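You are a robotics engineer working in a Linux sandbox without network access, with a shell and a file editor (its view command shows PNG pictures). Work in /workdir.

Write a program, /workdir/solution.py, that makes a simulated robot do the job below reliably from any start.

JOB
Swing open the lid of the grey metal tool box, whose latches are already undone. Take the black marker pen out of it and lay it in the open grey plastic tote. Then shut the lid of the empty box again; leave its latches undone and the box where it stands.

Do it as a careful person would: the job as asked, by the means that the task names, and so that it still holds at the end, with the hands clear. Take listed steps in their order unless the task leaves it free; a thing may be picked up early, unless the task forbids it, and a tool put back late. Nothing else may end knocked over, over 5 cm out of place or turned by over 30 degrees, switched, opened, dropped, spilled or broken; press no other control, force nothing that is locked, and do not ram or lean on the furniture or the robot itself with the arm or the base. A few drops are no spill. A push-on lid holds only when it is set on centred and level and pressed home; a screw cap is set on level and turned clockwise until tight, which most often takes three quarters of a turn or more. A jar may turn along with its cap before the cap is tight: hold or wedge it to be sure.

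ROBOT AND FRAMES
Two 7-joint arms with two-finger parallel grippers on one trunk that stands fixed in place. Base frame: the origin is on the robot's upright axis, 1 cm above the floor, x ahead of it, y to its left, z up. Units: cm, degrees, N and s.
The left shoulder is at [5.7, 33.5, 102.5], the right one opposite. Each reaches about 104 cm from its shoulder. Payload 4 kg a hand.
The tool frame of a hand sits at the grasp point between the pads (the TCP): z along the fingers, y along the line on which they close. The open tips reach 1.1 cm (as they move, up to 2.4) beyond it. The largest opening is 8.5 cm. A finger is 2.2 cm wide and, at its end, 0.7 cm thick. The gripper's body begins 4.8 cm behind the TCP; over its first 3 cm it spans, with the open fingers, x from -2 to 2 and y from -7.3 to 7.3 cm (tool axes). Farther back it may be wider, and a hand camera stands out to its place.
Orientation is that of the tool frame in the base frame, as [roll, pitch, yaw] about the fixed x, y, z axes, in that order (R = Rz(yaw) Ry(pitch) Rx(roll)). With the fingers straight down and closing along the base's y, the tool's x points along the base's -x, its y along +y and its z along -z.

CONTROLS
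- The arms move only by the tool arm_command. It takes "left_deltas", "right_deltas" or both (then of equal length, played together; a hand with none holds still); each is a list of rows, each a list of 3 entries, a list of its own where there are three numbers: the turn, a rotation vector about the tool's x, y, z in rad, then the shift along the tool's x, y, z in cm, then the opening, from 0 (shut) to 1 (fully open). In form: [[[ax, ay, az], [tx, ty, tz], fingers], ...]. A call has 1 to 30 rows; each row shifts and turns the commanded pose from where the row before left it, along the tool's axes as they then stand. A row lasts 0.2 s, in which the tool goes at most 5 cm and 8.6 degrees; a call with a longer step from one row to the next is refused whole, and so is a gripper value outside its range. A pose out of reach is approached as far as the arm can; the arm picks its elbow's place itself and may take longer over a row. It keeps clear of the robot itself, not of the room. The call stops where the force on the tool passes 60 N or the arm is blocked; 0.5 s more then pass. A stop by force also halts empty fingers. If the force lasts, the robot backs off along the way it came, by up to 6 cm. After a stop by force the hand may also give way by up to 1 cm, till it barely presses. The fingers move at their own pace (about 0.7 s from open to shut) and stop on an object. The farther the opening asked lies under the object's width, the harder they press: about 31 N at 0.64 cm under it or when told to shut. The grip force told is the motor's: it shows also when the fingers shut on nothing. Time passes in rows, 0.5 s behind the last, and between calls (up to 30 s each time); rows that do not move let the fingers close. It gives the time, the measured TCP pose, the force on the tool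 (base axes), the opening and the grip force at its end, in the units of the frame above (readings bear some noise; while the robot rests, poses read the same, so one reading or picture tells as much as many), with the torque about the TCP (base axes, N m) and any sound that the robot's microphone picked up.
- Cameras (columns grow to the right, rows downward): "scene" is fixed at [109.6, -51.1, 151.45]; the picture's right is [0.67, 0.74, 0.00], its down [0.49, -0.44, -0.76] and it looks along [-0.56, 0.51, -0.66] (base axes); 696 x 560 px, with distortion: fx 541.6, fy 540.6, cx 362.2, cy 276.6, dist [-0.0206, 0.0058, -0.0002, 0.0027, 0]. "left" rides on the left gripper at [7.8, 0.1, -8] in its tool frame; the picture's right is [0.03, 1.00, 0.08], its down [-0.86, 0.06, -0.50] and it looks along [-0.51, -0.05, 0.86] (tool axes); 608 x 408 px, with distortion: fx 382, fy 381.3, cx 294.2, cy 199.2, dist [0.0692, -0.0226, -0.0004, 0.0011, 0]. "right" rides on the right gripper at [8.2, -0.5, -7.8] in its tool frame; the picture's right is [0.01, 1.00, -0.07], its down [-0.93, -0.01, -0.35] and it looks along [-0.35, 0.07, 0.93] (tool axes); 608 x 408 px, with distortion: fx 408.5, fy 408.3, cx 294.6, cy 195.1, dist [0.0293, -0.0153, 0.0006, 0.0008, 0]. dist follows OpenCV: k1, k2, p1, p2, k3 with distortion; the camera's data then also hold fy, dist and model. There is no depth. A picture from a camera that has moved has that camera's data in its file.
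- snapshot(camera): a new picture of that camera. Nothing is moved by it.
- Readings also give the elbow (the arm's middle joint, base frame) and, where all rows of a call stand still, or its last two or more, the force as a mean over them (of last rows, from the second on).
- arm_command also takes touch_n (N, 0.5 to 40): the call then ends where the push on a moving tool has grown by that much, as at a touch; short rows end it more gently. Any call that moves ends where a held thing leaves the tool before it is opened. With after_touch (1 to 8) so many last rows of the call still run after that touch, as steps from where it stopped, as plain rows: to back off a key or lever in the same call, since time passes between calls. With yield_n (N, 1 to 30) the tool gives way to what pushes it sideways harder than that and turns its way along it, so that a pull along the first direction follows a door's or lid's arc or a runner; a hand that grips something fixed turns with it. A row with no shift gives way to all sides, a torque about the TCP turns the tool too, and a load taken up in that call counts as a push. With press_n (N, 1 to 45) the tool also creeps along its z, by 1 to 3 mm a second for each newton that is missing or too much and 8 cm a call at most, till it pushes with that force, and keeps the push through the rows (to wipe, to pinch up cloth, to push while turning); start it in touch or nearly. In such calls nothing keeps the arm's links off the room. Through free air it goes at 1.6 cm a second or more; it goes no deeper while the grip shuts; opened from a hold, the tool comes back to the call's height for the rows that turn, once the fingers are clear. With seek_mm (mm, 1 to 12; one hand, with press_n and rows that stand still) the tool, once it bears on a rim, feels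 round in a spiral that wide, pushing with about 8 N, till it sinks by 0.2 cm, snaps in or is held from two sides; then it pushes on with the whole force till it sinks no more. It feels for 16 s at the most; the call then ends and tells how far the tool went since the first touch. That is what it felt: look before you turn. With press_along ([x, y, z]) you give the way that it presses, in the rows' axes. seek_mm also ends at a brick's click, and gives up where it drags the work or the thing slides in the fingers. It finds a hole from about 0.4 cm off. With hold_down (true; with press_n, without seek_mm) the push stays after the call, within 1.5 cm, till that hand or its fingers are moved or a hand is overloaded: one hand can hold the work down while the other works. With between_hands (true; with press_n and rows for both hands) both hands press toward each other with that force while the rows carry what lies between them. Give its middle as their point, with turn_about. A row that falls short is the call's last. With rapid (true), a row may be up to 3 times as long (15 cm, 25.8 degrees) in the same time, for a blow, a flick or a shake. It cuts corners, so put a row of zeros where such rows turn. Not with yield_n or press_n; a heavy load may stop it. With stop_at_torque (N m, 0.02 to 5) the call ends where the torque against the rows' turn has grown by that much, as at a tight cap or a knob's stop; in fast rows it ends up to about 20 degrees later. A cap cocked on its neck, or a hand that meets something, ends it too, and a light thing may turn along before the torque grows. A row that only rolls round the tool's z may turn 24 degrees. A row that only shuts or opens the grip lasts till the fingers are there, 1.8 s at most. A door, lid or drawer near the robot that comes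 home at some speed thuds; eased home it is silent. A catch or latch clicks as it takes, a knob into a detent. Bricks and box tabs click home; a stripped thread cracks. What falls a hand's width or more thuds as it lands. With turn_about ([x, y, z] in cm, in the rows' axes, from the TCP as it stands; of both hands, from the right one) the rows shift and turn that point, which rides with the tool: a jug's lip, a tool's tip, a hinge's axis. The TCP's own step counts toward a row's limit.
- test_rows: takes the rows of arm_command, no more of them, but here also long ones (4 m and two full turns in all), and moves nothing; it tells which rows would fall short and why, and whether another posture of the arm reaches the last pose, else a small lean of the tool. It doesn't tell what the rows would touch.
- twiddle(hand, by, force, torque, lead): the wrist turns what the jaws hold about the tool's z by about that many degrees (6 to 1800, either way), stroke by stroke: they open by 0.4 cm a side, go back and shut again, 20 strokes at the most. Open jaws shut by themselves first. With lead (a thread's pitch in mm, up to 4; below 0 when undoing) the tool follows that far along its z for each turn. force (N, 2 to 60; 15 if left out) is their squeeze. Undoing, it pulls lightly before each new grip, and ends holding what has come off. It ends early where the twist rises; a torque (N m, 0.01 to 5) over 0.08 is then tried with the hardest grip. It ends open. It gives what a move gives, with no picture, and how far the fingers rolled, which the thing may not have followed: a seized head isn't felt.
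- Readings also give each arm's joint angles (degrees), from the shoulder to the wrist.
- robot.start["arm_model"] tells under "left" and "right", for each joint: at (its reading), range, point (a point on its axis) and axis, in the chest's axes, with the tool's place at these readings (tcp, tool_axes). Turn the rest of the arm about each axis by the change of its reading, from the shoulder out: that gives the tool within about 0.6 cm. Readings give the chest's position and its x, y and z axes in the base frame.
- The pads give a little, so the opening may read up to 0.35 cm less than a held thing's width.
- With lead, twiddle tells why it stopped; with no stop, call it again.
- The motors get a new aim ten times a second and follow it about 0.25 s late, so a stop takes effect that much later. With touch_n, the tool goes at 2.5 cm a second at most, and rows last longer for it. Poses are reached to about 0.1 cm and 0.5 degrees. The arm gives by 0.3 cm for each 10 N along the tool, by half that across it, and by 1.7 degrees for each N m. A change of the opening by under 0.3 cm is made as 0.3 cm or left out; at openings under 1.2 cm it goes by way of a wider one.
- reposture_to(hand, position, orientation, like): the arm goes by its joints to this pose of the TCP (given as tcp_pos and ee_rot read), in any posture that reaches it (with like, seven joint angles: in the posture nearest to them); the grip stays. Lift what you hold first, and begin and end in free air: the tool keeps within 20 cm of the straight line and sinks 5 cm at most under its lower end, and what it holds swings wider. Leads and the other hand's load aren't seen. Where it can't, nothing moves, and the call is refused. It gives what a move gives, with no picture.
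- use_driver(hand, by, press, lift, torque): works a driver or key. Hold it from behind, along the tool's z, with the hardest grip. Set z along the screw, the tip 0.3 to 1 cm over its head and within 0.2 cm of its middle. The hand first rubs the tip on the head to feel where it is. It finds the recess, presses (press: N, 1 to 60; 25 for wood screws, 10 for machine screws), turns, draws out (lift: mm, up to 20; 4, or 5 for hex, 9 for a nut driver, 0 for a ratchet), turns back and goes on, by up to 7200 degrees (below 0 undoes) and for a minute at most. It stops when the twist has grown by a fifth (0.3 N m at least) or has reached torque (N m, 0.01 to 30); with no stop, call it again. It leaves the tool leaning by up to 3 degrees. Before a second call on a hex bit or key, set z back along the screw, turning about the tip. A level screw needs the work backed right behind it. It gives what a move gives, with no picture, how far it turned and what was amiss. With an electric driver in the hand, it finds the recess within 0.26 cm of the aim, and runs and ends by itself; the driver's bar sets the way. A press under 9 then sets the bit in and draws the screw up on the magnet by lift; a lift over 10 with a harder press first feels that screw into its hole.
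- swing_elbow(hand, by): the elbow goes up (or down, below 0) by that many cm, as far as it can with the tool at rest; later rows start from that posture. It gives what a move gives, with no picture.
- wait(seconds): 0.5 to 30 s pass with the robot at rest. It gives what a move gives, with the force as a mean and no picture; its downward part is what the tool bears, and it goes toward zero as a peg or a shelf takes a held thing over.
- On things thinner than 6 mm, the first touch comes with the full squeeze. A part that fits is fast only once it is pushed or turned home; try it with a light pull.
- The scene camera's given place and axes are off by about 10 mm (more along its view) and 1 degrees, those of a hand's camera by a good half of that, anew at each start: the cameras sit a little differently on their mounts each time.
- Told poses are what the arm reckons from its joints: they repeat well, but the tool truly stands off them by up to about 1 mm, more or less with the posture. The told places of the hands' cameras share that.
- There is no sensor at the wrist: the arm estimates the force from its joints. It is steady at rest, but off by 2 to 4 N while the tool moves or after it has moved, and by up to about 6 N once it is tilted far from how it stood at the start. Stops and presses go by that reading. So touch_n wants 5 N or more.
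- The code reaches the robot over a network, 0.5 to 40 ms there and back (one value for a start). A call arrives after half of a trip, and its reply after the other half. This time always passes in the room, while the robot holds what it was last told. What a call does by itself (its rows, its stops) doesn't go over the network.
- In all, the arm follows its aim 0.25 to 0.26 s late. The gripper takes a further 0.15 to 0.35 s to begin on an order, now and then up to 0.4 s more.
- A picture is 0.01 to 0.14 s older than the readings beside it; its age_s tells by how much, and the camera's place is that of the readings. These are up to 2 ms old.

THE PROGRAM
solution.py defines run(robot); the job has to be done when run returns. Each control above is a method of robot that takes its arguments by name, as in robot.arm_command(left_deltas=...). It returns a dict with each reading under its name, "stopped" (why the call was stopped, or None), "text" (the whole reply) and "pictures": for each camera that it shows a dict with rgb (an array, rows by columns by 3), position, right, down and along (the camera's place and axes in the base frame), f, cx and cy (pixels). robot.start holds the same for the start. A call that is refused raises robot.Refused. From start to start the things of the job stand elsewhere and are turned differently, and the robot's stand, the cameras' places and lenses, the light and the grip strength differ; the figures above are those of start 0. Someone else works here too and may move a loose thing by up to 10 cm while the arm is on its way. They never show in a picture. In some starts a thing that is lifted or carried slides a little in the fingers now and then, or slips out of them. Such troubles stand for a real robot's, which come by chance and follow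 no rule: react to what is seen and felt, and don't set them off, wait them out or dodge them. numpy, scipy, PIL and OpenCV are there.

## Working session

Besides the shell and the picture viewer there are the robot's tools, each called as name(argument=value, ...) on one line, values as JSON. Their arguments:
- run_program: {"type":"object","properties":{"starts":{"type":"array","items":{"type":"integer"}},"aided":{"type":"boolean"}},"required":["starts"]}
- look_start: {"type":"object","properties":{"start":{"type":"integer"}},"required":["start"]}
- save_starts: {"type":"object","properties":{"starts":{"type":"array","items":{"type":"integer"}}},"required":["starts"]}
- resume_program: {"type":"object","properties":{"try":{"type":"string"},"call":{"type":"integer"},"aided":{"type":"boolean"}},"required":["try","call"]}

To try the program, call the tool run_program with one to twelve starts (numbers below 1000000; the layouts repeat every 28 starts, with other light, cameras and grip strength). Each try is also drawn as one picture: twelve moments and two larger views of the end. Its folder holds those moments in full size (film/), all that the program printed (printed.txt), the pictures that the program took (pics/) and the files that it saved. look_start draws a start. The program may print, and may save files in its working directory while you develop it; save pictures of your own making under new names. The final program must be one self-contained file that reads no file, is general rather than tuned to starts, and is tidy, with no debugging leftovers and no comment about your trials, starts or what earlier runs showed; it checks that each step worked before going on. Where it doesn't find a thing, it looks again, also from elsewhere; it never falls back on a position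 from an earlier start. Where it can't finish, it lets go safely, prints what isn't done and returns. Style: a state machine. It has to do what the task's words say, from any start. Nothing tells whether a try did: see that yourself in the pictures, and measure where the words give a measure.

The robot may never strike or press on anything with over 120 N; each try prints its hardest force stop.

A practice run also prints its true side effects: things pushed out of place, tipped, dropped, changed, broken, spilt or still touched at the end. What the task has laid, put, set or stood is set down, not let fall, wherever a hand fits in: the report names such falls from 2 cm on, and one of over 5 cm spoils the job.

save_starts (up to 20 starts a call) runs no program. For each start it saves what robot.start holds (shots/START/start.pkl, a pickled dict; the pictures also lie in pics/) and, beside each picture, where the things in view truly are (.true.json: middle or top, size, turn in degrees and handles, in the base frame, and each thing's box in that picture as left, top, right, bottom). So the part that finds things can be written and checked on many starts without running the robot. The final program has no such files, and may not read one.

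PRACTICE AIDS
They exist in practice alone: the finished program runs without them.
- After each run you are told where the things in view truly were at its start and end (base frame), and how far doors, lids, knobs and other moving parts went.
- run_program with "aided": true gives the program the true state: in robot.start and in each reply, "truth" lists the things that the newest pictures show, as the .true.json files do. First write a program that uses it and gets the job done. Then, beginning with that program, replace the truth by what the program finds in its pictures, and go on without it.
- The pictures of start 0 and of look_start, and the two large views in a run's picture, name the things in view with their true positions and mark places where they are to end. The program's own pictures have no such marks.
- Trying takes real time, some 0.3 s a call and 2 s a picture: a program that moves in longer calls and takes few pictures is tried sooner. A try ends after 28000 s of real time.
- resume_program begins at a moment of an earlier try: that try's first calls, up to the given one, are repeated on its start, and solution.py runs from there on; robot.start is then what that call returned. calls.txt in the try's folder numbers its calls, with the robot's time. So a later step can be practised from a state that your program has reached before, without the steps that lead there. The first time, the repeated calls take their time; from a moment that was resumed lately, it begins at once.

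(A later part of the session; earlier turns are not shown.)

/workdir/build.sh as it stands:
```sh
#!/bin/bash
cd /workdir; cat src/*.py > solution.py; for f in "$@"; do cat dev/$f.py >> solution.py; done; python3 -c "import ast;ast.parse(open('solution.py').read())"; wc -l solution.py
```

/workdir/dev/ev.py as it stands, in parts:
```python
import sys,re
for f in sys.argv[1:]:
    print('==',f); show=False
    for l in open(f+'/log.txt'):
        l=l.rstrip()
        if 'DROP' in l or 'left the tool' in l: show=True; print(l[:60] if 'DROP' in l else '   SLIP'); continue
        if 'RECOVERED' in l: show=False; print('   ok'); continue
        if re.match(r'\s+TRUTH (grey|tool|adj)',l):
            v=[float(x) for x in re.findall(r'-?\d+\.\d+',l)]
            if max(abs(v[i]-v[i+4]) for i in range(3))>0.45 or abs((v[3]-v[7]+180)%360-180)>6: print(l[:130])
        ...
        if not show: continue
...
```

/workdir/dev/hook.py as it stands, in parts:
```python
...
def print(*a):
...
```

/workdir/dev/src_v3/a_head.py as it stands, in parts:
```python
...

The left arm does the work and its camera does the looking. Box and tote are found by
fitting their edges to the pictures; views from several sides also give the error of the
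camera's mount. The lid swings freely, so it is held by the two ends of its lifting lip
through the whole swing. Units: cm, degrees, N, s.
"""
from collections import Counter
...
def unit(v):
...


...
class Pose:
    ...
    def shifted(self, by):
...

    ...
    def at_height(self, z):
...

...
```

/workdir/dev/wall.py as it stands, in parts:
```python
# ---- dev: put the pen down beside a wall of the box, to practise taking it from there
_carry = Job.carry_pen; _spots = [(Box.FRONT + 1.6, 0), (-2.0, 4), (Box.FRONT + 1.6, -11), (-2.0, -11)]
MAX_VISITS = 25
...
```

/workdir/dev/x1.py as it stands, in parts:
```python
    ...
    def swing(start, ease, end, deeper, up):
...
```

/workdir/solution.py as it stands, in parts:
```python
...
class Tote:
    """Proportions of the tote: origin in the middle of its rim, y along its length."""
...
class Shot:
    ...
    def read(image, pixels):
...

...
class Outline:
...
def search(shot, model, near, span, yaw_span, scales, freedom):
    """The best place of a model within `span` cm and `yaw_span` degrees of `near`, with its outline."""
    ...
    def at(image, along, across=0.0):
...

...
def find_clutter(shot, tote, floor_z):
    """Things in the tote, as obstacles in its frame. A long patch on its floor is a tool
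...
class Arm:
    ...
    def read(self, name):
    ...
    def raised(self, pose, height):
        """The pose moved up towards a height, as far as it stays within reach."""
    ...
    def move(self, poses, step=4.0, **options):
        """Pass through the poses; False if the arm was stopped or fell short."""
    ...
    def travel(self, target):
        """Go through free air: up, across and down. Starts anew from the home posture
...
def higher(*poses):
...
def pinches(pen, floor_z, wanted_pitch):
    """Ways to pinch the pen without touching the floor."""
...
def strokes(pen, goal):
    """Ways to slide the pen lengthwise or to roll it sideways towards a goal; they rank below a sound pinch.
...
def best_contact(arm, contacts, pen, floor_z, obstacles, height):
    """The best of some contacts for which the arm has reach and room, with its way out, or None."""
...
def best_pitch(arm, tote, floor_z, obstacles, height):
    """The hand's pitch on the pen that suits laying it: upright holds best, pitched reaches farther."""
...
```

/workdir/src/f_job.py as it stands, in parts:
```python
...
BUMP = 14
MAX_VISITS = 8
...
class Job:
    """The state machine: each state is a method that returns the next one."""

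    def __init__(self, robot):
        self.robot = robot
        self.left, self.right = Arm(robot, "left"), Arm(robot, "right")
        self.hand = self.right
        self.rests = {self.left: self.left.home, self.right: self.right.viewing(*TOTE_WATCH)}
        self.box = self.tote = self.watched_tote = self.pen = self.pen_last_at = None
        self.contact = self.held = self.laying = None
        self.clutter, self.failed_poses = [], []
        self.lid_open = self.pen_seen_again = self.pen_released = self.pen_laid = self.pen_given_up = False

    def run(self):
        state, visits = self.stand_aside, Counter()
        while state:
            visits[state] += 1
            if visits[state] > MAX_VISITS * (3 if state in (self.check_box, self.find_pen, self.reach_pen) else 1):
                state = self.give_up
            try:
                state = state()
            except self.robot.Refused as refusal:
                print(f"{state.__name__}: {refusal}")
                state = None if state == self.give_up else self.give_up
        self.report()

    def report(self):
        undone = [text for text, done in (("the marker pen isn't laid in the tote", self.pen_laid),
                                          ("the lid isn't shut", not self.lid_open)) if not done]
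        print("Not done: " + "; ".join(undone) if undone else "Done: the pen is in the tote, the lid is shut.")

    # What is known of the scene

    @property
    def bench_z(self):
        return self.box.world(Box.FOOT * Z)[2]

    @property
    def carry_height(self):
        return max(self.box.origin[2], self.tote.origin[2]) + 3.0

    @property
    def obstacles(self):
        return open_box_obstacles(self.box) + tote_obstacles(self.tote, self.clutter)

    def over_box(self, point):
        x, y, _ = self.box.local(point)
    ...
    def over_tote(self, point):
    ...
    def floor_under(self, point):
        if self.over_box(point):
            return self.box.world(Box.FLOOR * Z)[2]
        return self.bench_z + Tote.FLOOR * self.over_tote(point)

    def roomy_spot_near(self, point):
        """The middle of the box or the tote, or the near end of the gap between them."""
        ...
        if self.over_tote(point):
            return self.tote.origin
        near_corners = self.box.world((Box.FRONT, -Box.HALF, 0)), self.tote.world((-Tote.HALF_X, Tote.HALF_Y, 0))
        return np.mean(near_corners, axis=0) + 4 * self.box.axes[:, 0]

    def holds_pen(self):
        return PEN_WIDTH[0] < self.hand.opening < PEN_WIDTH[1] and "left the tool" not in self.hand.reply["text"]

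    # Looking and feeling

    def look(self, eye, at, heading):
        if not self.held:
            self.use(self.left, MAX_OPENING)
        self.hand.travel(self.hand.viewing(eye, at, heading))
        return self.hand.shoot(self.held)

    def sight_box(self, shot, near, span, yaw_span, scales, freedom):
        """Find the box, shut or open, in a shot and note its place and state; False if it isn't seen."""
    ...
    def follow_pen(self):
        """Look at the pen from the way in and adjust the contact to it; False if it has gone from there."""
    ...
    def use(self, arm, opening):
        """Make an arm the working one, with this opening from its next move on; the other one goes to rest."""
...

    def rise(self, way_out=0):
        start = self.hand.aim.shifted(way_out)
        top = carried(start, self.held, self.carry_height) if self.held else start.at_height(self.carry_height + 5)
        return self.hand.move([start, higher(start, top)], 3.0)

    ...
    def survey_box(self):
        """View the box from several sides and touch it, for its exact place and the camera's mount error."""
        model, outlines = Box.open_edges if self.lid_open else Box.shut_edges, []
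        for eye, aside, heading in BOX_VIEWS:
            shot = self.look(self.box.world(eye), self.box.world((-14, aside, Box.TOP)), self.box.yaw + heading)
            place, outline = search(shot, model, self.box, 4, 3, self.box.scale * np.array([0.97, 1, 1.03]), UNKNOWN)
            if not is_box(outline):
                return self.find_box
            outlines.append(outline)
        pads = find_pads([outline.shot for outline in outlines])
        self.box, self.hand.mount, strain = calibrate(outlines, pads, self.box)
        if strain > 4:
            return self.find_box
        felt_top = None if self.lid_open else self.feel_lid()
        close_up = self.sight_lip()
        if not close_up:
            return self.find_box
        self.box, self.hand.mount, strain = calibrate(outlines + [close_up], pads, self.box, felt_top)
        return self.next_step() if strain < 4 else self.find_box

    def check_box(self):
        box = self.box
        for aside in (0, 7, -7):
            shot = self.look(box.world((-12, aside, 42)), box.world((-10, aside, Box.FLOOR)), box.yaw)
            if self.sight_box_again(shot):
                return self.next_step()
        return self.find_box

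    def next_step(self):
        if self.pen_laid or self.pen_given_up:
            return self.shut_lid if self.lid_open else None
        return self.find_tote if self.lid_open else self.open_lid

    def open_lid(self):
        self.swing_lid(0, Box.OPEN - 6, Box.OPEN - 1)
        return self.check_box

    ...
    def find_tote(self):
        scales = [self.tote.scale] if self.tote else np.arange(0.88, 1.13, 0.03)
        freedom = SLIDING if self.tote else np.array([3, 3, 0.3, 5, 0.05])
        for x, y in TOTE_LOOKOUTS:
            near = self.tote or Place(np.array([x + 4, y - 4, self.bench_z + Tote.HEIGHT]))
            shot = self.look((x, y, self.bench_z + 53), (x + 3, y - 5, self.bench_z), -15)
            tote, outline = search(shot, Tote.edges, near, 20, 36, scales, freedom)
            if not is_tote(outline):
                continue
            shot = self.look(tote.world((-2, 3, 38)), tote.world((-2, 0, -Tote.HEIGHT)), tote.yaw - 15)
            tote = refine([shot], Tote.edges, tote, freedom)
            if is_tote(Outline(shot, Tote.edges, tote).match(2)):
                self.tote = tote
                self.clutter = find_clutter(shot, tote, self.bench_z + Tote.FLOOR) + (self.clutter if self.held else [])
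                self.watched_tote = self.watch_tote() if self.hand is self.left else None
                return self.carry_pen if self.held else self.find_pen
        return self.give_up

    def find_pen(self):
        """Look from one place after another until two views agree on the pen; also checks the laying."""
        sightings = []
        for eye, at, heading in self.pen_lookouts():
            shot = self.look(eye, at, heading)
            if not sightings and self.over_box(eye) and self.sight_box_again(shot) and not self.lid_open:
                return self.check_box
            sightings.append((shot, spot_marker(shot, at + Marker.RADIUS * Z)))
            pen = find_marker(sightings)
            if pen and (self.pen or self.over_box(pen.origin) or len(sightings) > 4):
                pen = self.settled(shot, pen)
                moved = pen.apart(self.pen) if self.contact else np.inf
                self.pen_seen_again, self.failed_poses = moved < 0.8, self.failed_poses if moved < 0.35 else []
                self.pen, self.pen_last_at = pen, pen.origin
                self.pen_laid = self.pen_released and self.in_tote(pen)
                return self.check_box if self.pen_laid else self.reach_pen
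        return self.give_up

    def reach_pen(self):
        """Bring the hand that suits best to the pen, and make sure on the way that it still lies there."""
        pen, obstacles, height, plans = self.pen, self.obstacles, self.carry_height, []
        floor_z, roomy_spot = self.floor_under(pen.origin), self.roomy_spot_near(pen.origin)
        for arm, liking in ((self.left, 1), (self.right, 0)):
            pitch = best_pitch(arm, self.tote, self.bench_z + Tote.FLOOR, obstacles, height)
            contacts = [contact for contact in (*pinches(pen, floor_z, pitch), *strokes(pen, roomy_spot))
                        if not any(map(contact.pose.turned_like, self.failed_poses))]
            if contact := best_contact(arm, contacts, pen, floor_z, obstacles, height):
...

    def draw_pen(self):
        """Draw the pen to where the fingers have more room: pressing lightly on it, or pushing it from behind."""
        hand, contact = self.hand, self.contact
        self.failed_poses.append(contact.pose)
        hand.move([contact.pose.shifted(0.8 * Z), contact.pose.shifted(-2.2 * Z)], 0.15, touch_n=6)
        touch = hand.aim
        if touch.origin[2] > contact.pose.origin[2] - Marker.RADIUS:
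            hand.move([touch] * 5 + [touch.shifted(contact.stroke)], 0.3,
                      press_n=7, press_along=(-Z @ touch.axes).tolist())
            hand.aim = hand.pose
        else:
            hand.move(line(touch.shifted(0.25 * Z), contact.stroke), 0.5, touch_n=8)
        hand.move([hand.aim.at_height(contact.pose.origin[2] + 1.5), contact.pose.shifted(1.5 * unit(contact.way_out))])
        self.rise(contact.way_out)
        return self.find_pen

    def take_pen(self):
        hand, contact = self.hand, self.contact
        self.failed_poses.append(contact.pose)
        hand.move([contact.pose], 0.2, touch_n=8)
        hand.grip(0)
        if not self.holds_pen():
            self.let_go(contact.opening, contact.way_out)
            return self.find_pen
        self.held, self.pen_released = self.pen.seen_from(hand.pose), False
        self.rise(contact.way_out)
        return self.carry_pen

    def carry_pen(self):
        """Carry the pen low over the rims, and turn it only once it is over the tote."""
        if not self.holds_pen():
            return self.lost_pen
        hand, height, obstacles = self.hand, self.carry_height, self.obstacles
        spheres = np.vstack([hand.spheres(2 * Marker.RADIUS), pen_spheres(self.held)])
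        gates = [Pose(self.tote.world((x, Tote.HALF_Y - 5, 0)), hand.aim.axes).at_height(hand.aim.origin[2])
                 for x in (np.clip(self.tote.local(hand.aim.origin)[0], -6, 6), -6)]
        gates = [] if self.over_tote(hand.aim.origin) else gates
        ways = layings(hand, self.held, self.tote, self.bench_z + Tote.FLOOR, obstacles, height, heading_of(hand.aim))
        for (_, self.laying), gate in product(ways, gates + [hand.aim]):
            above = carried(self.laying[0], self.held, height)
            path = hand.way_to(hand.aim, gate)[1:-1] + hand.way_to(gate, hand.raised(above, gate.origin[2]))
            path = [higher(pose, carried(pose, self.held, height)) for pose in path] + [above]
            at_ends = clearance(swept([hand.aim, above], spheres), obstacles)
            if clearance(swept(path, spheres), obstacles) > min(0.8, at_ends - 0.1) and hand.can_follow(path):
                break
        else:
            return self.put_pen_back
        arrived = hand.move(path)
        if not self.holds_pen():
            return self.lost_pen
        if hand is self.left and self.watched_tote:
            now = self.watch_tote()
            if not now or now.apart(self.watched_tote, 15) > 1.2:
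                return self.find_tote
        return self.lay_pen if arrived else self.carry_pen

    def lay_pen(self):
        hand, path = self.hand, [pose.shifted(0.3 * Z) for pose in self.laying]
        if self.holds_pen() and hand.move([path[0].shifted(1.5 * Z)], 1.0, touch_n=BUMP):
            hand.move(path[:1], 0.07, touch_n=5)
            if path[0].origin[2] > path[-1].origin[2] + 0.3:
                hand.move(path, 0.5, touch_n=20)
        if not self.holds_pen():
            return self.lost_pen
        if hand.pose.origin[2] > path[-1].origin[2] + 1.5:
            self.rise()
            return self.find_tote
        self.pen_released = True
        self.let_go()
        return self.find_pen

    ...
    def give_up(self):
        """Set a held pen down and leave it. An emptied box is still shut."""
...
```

```bash
cd /workdir && python3 - <<'EOF'
def sub(path, old, new):
    s=open(path).read(); assert s.count(old)==1,(path,old,s.count(old)); open(path,'w').write(s.replace(old,new))
J='src/f_job.py'
sub(J,'0.07, touch_n=5','0.08, touch_n=6')
sub('src/a_head.py','''The left arm does the work and its camera does the looking. Box and tote are found by
fitting their edges to the pictures; views from several sides also give the error of the
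camera's mount. The lid swings freely, so it is held by the two ends of its lifting lip
through the whole swing. Units: cm, degrees, N, s.
''','''The left arm does the work and its camera does the looking; the right arm watches the tote
and steps in for a pen that the left one can't get at. Things are found by fitting their
edges to the pictures; views from several sides also give the error of the camera's mount.
The lid swings freely, so it is held by the two ends of its lifting lip through the whole
swing. Units: cm, degrees, N, s.
''')
sub(J,'''    """The state machine: each state is a method that returns the next one."""
''','''    """The state machine: each state is a method that returns the next one. The plain course is

    stand_aside > find_box > survey_box > open_lid > check_box > find_tote > find_pen > choose_contact >
    reach_pen > take_pen > carry_pen > lay_pen > find_pen > check_box > shut_lid > check_box

    A step that hasn't worked leads back to a state that looks, and too many visits lead to give_up.
    """
''')
sub(J,'''        state, visits = self.stand_aside, Counter()
        while state:
            visits[state] += 1
            if visits[state] > MAX_VISITS * (3 if state in (self.check_box, self.find_pen, self.reach_pen) else 1):
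''','''        state, visits = self.stand_aside, Counter()
        frequent = self.check_box, self.find_pen, self.choose_contact, self.reach_pen
        while state:
            visits[state] += 1
            if visits[state] > MAX_VISITS * (3 if state in frequent else 1):
''')
s=open(J).read()
a=s.index('    def reach_pen('); b=s.index('    def draw_pen(')
s=s[:a]+'''    def choose_contact(self):
        """Choose the hand that suits best, and how it gets at the pen."""
        pen, obstacles, height, plans = self.pen, self.obstacles, self.carry_height, []
        floor_z, roomy_spot = self.floor_under(pen.origin), self.roomy_spot_near(pen.origin)
        for arm, liking in ((self.left, 1), (self.right, 0)):
            pitch = best_pitch(arm, self.tote, self.tote_floor_z, obstacles, height)
            contacts = [contact for contact in (*pinches(pen, floor_z, pitch), *strokes(pen, roomy_spot))
                        if not any(map(contact.pose.turned_like, self.tried_poses))]
            if contact := best_contact(arm, contacts, pen, floor_z, obstacles, height):
                plans.append((contact.merit + liking, arm, contact))
        if not plans:
            print("There is no room for the fingers where the pen lies.")
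            return self.give_up
        _, arm, self.contact = max(plans, key=lambda plan: plan[0])
        self.use(arm, self.contact.opening)
        return self.reach_pen

    def reach_pen(self):
        """Bring the hand to the pen in stages, making sure at each that the pen still lies there."""
        hand, way_out = self.hand, self.contact.way_out
        if not hand.travel(hand.raised(self.contact.pose.shifted(way_out), self.carry_height + 8)):
            self.tried_poses.append(self.contact.pose)
            return self.find_pen
        if all(self.follow_pen() and self.approach(gap) for gap in (way_out, 1.5 * unit(way_out))):
            if not self.contact.opening:
                return self.draw_pen
            if self.follow_pen():
                return self.take_pen
        bend = self.contact.pose.shifted(way_out)
        self.rise(higher(hand.aim, bend).origin - hand.aim.origin)
        return self.find_pen

'''+s[b:]
s=s.replace('failed_poses','tried_poses')
open(J,'w').write(s)
sub(J,'''    def rise(self, way_out=0):''','''    def approach(self, gap):
        """Go down the way in until only `gap` is left; False at a bump."""
        pose = self.contact.pose
        bend = pose.shifted(self.contact.way_out)
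        if self.hand.move([bend.at_height(self.hand.aim.origin[2]), bend, pose.shifted(gap)], 1.0, touch_n=BUMP):
            return True
        self.tried_poses.append(pose)
        return False

    def rise(self, way_out=0):''')
sub(J,'''    @property
    def carry_height(self):''','''    @property
    def tote_floor_z(self):
        return self.bench_z + Tote.FLOOR

    @property
    def carry_height(self):''')
sub(J,'return self.bench_z + Tote.FLOOR * self.over_tote(point)','return self.tote_floor_z if self.over_tote(point) else self.bench_z')
sub(J,'find_clutter(shot, tote, self.bench_z + Tote.FLOOR)','find_clutter(shot, tote, self.tote_floor_z)')
sub(J,'self.tote, self.bench_z + Tote.FLOOR, obstacles, height, heading_of','self.tote, self.tote_floor_z, obstacles, height, heading_of')
sub(J,'''                self.pen_seen_again, self.tried_poses = moved < 0.8, self.tried_poses if moved < 0.35 else []
''','''                self.pen_seen_again = moved < 0.8
                self.tried_poses = self.tried_poses if moved < 0.35 else []
''')
sub(J,'''    def check_box(self):
''','''    def check_box(self):
        """See from above where the box stands now and whether its lid is open or shut."""
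''')
sub(J,'''    def take_pen(self):
''','''    def take_pen(self):
        """Pinch the pen and lift it out; the opening tells whether it is between the pads."""
''')
sub(J,'''    def lay_pen(self):
''','''    def lay_pen(self):
        """Lower the pen and let go of it only once it is down on the tote's floor."""
''')
sub(J,'''            place, outline = search(shot, model, self.box, 4, 3''','''            _, outline = search(shot, model, self.box, 4, 3''')
# next_step is a helper, not a state
s=open(J).read()
a=s.index('    def next_step('); b=s.index('    def open_lid(')
helper=s[a:b]; s=s[:a]+s[b:]
s=s.replace('    # Looking and feeling\n',helper+'    # Looking and feeling\n')
open(J,'w').write(s)
EOF
./build.sh hook wall; sed -i 's/, (Box.FRONT + 1.6, -11), (-2.0, -11)\]/]/' solution.py; awk 'length>120{print FILENAME": "FNR": "length}' src/*.py
```

```text
1521 solution.py
```

run_program(starts=[50,51], aided=true)

```text
start 50: the program crashed; ended at 89 s after 61 calls; force stops 0; side effects: none; picture: runs/021_start50/film.png
truly, at the start (base frame, cm): tool box lid middle [60.4, 26.6, 90.8], turned to -0.0 degrees (shut 0.0, open 105.0); grey tote middle [64.7, -18.1, 81.6], turned -87.0 degrees; left tool box latch middle [49.4, 34.0, 84.8], turned to 80.0 degrees (shut 0.0, open 80.0); right tool box latch middle [52.0, 12.1, 84.8], turned to 80.0 degrees (shut 0.0, open 80.0); tool box middle [60.6, 26.6, 81.5], turned -173.0 degrees
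truly, at the end (base frame, cm): tool box lid middle [76.6, 28.4, 96.0], turned to 105.0 degrees (shut 0.0, open 105.0); marker pen middle [61.2, 26.7, 76.7], turned -83.0 degrees; grey tote middle [64.7, -18.1, 81.6], turned -87.0 degrees; left tool box latch middle [50.1, 34.2, 84.8], turned to 80.0 degrees (shut 0.0, open 80.0); right tool box latch middle [52.6, 12.2, 84.8], turned to 80.0 degrees (shut 0.0, open 80.0); tool box middle [61.3, 26.7, 81.5], turned -173.0 degrees
truly, parts that move: tool box lid turns from 0 (shut) to 105 (open) degrees: -0 at the start, -0 to 105 on the way, 105 at the end; left tool box latch turns from 0 (shut) to 80 (open) degrees: 80 at the start, 80 to 80 on the way, 80 at the end; right tool box latch turns from 0 (shut) to 80 (open) degrees: 80 at the start, 80 to 80 on the way, 80 at the end; bench scale tare button slides from 0 (shut) to 2 (open) mm: -0 at the start, -0 to -0 on the way, -0 at the end
Traceback (most recent call last):
  File "solution.py", line 1507, in run
    Job(_Spy(robot)).run()
    ~~~~~~~~~~~~~~~~~~~~^^
  File "solution.py", line 1033, in run
    state = state()
  File "solution.py", line 1494, in g
    _st[0] = name; print('STATE', name); r = f(self, *a)
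                                             ~^^^^^^^^^^
  File "solution.py", line 1325, in reach_pen
    hand, way_out = self.hand, self.contact.way_out
                               ^^^^^^^^^^^^^^^^^^^^
AttributeError: 'NoneType' object has no attribute 'way_out'

start 51: the program crashed; ended at 92 s after 61 calls; force stops 0; side effects: none; picture: runs/021_start51/film.png
truly, at the start (base frame, cm): tool box lid middle [61.8, 27.3, 91.5], turned to -0.0 degrees (shut 0.0, open 105.0); grey tote middle [64.3, -17.1, 81.2], turned -89.0 degrees; right tool box latch middle [51.9, 13.1, 85.3], turned to 80.0 degrees (shut 0.0, open 80.0); left tool box latch middle [51.0, 36.0, 85.3], turned to 80.0 degrees (shut 0.0, open 80.0)
truly, at the end (base frame, cm): tool box lid middle [78.1, 27.9, 97.0], turned to 105.0 degrees (shut 0.0, open 105.0); marker pen middle [62.0, 27.3, 76.8], turned -88.0 degrees; grey tote middle [64.3, -17.1, 81.2], turned -89.0 degrees; left tool box latch middle [51.1, 36.0, 85.3], turned to 80.0 degrees (shut 0.0, open 80.0); right tool box latch middle [52.0, 13.1, 85.3], turned to 80.0 degrees (shut 0.0, open 80.0); tool box middle [62.1, 27.3, 81.9], turned -178.0 degrees; bench scale tare button middle [77.2, 31.4, 77.4], slid to -0.0 (shut 0.0, open 0.2)
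truly, parts that move: tool box lid turns from 0 (shut) to 105 (open) degrees: -0 at the start, -0 to 105 on the way, 105 at the end; right tool box latch turns from 0 (shut) to 80 (open) degrees: 80 at the start, 80 to 80 on the way, 80 at the end; left tool box latch turns from 0 (shut) to 80 (open) degrees: 80 at the start, 80 to 80 on the way, 80 at the end; bench scale tare button slides from 0 (shut) to 2 (open) mm: -0 at the start, -0 to -0 on the way, -0 at the end
Traceback (most recent call last):
  File "solution.py", line 1507, in run
    Job(_Spy(robot)).run()
    ~~~~~~~~~~~~~~~~~~~~^^
  File "solution.py", line 1033, in run
    state = state()
  File "solution.py", line 1494, in g
    _st[0] = name; print('STATE', name); r = f(self, *a)
                                             ~^^^^^^^^^^
  File "solution.py", line 1325, in reach_pen
    hand, way_out = self.hand, self.contact.way_out
                               ^^^^^^^^^^^^^^^^^^^^
AttributeError: 'NoneType' object has no attribute 'way_out'
```

```bash
cd /workdir && python3 dev/ev.py runs/021_start* | cut -c1-120; for s in 50 51; do grep -A9 'STATE lay_pen' runs/021_start$s/log.txt | grep -v ' off ' | cut -c1-140; done
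```

```text
== runs/021_start50
      TRUTH tool box [60.6, 26.6, 81.5] -173.0 -> [61.1, 26.7, 81.5] -173.0 [75.4, 87.7]
== runs/021_start51
```

```bash
cd /workdir && python3 - <<'EOF'
def sub(path, old, new):
    s=open(path).read(); assert s.count(old)==1,(path,old,s.count(old)); open(path,'w').write(s.replace(old,new))
J='src/f_job.py'
sub(J,'if self.pen_laid else self.reach_pen','if self.pen_laid else self.choose_contact')
sub(J,'''            except self.robot.Refused as refusal:
                print(f"{state.__name__}: {refusal}")''','''            except Exception as error:
                print(f"{state.__name__} broke off: {error!r}")''')
EOF
./build.sh hook wall; sed -i 's/, (Box.FRONT + 1.6, -11), (-2.0, -11)\]/]/' solution.py; awk 'length>120{print FILENAME": "FNR": "length}' src/*.py
```

```text
1521 solution.py
```

run_program(starts=[50,51], aided=true)

```text
start 50: the program ran to its end; ended at 480 s after 271 calls; force stops 0; side effects: none; picture: runs/022_start50/film.png
truly, at the start (base frame, cm): tool box lid middle [60.4, 26.6, 90.8], turned to -0.0 degrees (shut 0.0, open 105.0); grey tote middle [64.7, -18.1, 81.6], turned -87.0 degrees; left tool box latch middle [49.4, 34.0, 84.8], turned to 80.0 degrees (shut 0.0, open 80.0); right tool box latch middle [52.0, 12.1, 84.8], turned to 80.0 degrees (shut 0.0, open 80.0); tool box middle [60.6, 26.6, 81.5], turned -173.0 degrees
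truly, at the end (base frame, cm): tool box lid middle [60.5, 26.5, 90.8], turned to -0.0 degrees (shut 0.0, open 105.0); marker pen middle [63.3, -11.8, 76.7], turned -57.0 degrees; grey tote middle [64.7, -18.1, 81.6], turned -87.0 degrees; left tool box latch middle [49.6, 34.0, 84.8], turned to 80.0 degrees (shut 0.0, open 80.0); right tool box latch middle [52.1, 12.1, 84.8], turned to 80.0 degrees (shut 0.0, open 80.0); tool box middle [60.8, 26.5, 81.5], turned -173.0 degrees
truly, parts that move: tool box lid turns from 0 (shut) to 105 (open) degrees: -0 at the start, -0 to 105 on the way, -0 at the end; left tool box latch turns from 0 (shut) to 80 (open) degrees: 80 at the start, 80 to 80 on the way, 80 at the end; right tool box latch turns from 0 (shut) to 80 (open) degrees: 80 at the start, 80 to 80 on the way, 80 at the end; bench scale tare button slides from 0 (shut) to 2 (open) mm: -0 at the start, -0 to -0 on the way, -0 at the end; motor switch turns from 8 (shut) to -8 (open) degrees: 8 at the start, 8 to 8 on the way, 8 at the end; lamp switch turns from 8 (shut) to -8 (open) degrees: -8 at the start, -8 to -8 on the way, -8 at the end
The pen has slipped out of the fingers.
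The pen has slipped out of the fingers.
Done: the pen is in the tote, the lid is shut.

start 51: the program ran to its end; ended at 614 s after 324 calls; force stops 0; side effects: none; picture: runs/022_start51/film.png
truly, at the start (base frame, cm): tool box lid middle [61.8, 27.3, 91.5], turned to -0.0 degrees (shut 0.0, open 105.0); grey tote middle [64.3, -17.1, 81.2], turned -89.0 degrees; right tool box latch middle [51.9, 13.1, 85.3], turned to 80.0 degrees (shut 0.0, open 80.0); left tool box latch middle [51.0, 36.0, 85.3], turned to 80.0 degrees (shut 0.0, open 80.0)
truly, at the end (base frame, cm): tool box lid middle [62.0, 27.4, 91.5], turned to -0.0 degrees (shut 0.0, open 105.0); marker pen middle [61.3, -13.1, 76.9], turned -60.0 degrees; grey tote middle [64.3, -17.1, 81.2], turned -89.0 degrees; left tool box latch middle [51.4, 36.3, 85.3], turned to 80.0 degrees (shut 0.0, open 80.0); right tool box latch middle [51.7, 13.4, 85.3], turned to 80.0 degrees (shut 0.0, open 80.0); tool box middle [62.2, 27.4, 81.9], turned -179.0 degrees
truly, parts that move: tool box lid turns from 0 (shut) to 105 (open) degrees: -0 at the start, -0 to 105 on the way, -0 at the end; right tool box latch turns from 0 (shut) to 80 (open) degrees: 80 at the start, 80 to 80 on the way, 80 at the end; left tool box latch turns from 0 (shut) to 80 (open) degrees: 80 at the start, 80 to 80 on the way, 80 at the end; bench scale tare button slides from 0 (shut) to 2 (open) mm: -0 at the start, -0 to -0 on the way, -0 at the end; motor switch turns from 8 (shut) to -8 (open) degrees: 8 at the start, 8 to 8 on the way, 8 at the end; lamp switch turns from 8 (shut) to -8 (open) degrees: -8 at the start, -8 to -8 on the way, -8 at the end; reset key slides from 0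 (shut) to 3 (open) mm: -0 at the start, -0 to -0 on the way, -0 at the end
The pen has slipped out of the fingers.
The pen has slipped out of the fingers.
Done: the pen is in the tote, the lid is shut.
```

```bash
cd /workdir && python3 dev/ev.py runs/022_start* | cut -c1-120; for s in 50 51; do grep -A9 'STATE lay_pen' runs/022_start$s/log.txt | grep -v ' off ' | cut -c1-140; done
```

```text
== runs/022_start50
   DROP at -18.119999999999997 0
  pen [53.15, 25.88, 76.69], -84, 0 true [53.1, 25.8, 76.6] -83.0
     contact left -4.7 [-22, -14, 8] 0.0 along 0.0 [1.49 0.17 0.  ] [0. 0. 5.] again False
  pen [54.01, 25.97, 76.69], -83, 0 true [53.9, 25.9, 76.8] -83.0
     contact left -0.6 [-83, 0, 22] 2.6 along 0.0 (0, 0, 0) [0. 0. 5.] again False
   DROP at -2.0 4
  pen [66.09, 31.47, 76.71], -83, 0 true [66.0, 31.4, 76.6] -83.0
     contact left -0.0 [-84, 0, -22] 2.6 along 0.0 (0, 0, 0) [0. 0. 5.] again False
  pen [66.01, 31.44, 76.71], -84, 0 true [66.5, 31.4, 76.6] -84.0
  pen [66.65, 31.49, 76.73], -83, 0 true [66.5, 31.4, 76.6] -84.0
     contact left -2.9 [-67, -3, -35] 0.0 along 0.1 [-3.58 -0.42  0.  ] [0. 0. 5.] again True
  pen [64.7 , 31.22, 76.75], -85, 0 true [64.8, 31.2, 76.6] -85.0
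     contact left 2.1 [-86, 0, -22] 2.6 along 0.0 (0, 0, 0) [0. 0. 5.] again False
  pen [64.65, 31.22, 76.73], -86, 0 true [64.6, 31.1, 76.7] -86.0
  pen [64.34, 31.16, 76.76], -86, 0 true [64.6, 31.1, 76.7] -86.0
     contact left 2.0 [-86, 10, -14] 3.2 along -0.1 (0, 0, 0) [0. 0. 5.] again True
  pen [ 63.24, -11.69,  76.69], -56, 0 true [63.3, -11.8, 76.7] -57.0
Done: the pen is in the tote, the lid is shut.
== runs/022_start51
   DROP at -18.119999999999997 0
  pen [54.26, 26.76, 78.53], -88, 19 true [54.0, 26.7, 76.7] -88.0
     contact left -3.5 [-102, 34, 28] 2.6 along -4.2 (0, 0, 0) [0. 0. 5.] again False
  pen [54.75, 26.91, 78.53], -92, 19 true [54.5, 26.9, 76.8] -89.0
  pen [54.64, 26.86, 76.79], -90, 0 true [54.5, 26.9, 76.8] -89.0
     contact left -4.6 [19, -20, 9] 0.0 along -2.6 [3.6  0.03 0.  ] [0. 0. 5.] again False
  pen [54.66, 26.88, 76.8 ], -89, 0 true [56.6, 26.9, 76.9] -88.0
  pen [56.6 , 26.93, 76.79], -88, 0 true [56.6, 26.9, 76.9] -88.0
     contact left 2.1 [-88, 0, 22] 2.6 along 0.0 (0, 0, 0) [0. 0. 5.] again False
   DROP at -2.0 4
  pen [70.28, 31.54, 77.64], -87, 5 true [70.4, 31.8, 76.9] -88.0
     contact left -5.9 [-70, 8, -32] 0.0 along 0.1 [-1.5  -0.07  0.  ] [0. 0. 5.] again False
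  pen [70.51, 31.75, 76.79], -89, 0 true [70.6, 31.8, 76.8] -90.0
     contact left -6.6 [73, 8, 32] 0.0 along 0.0 [-1.5  -0.02  0.  ] [0. 0. 5.] again False
  pen [70.07, 31.75, 76.78], -91, 0 true [70.1, 31.8, 76.9] -91.0
     contact left -5.3 [-72, 8, -32] 0.0 along 0.0 [-1.5   0.01  0.  ] [0. 0. 5.] again True
  pen [70.58, 31.73, 76.79], -90, 0 true [70.6, 31.8, 76.8] -91.0
     contact left -6.2 [72, 8, 32] 0.0 along 0.0 [-1.5 -0.   0. ] [0. 0. 5.] again True
  pen [69.78, 31.75, 76.79], -91, 0 true [69.8, 31.8, 76.9] -92.0
     contact left -4.7 [-153, -14, -8] 0.0 along 0.0 [-1.5   0.02  0.  ] [0. 0. 5.] again True
  pen [68.94, 31.77, 76.8 ], -91, 0 true [68.8, 31.8, 76.9] -92.0
     contact left -1.6 [-92, 0, -22] 2.6 along 5.7 (0, 0, 0) [0. 0. 5.] again False
  pen [ 61.49, -13.07,  76.71], -60, 0 true [61.3, -13.1, 76.9] -60.0
Done: the pen is in the tote, the lid is shut.
STATE lay_pen
    arm l 433.0 [62.75, -11.52, 81.1] F [-1.0, 1.3, 0.0] w 1.59 q [25, 68, -44, 49, 47, 65, -2] 105.0 
      TRUTH marker pen [63.2, -11.7, 91.5] -58.0 -> [63.3, -11.7, 78.5] -57.0 [77.4, 79.6]
    arm l 437.3 [62.77, -11.57, 79.5] F [-0.5, 0.1, -0.8] w 1.59 q [25, 69, -43, 50, 48, 64, -3] 105.0 
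      TRUTH marker pen [63.3, -11.7, 78.5] -57.0 -> [63.3, -11.8, 76.9] -57.0 [75.8, 78.0]
    arm l 438.6 [62.71, -11.63, 79.64] F [-0.9, 0.5, -0.5] w 3.24 q [25, 68, -43, 50, 48, 64, -3] 105.0 
      TRUTH marker pen [63.3, -11.8, 76.9] -57.0 -> [63.3, -11.8, 76.7] -57.0 [75.7, 77.7]
STATE lay_pen
    arm l 564.5 [63.48, -16.64, 84.8] F [0.8, -0.1, 0.0] w 1.68 q [25, 65, -41, 48, 36, 57, 6] 105.0 
      TRUTH marker pen [61.2, -12.9, 94.2] -60.0 -> [61.2, -12.9, 80.7] -60.0 [77.2, 84.1]
    arm l 568.8 [63.39, -16.52, 83.42] F [0.2, 0.6, -1.7] w 1.68 q [24, 66, -41, 49, 36, 56, 6] 105.0 
      TRUTH marker pen [61.2, -12.9, 80.7] -60.0 -> [61.2, -12.7, 79.3] -60.0 [75.9, 82.7]
    arm l 571.5 [63.77, -17.14, 79.6] F [0.4, -0.1, -0.2] w 1.65 q [25, 69, -39, 48, 36, 53, 6] 105.0 
      TRUTH marker pen [61.2, -12.7, 79.3] -60.0 -> [61.4, -13.1, 76.9] -60.0 [75.7, 78.2]
```

```bash
cd /workdir && ./build.sh && cp solution.py dev/solution_candidate1.py && grep -n -i 'truth\|pickle\|open(\|trial\|debug' solution.py; tail -5 solution.py
```

```text
1442 solution.py
        return None


def run(robot):
    Job(robot).run()
```

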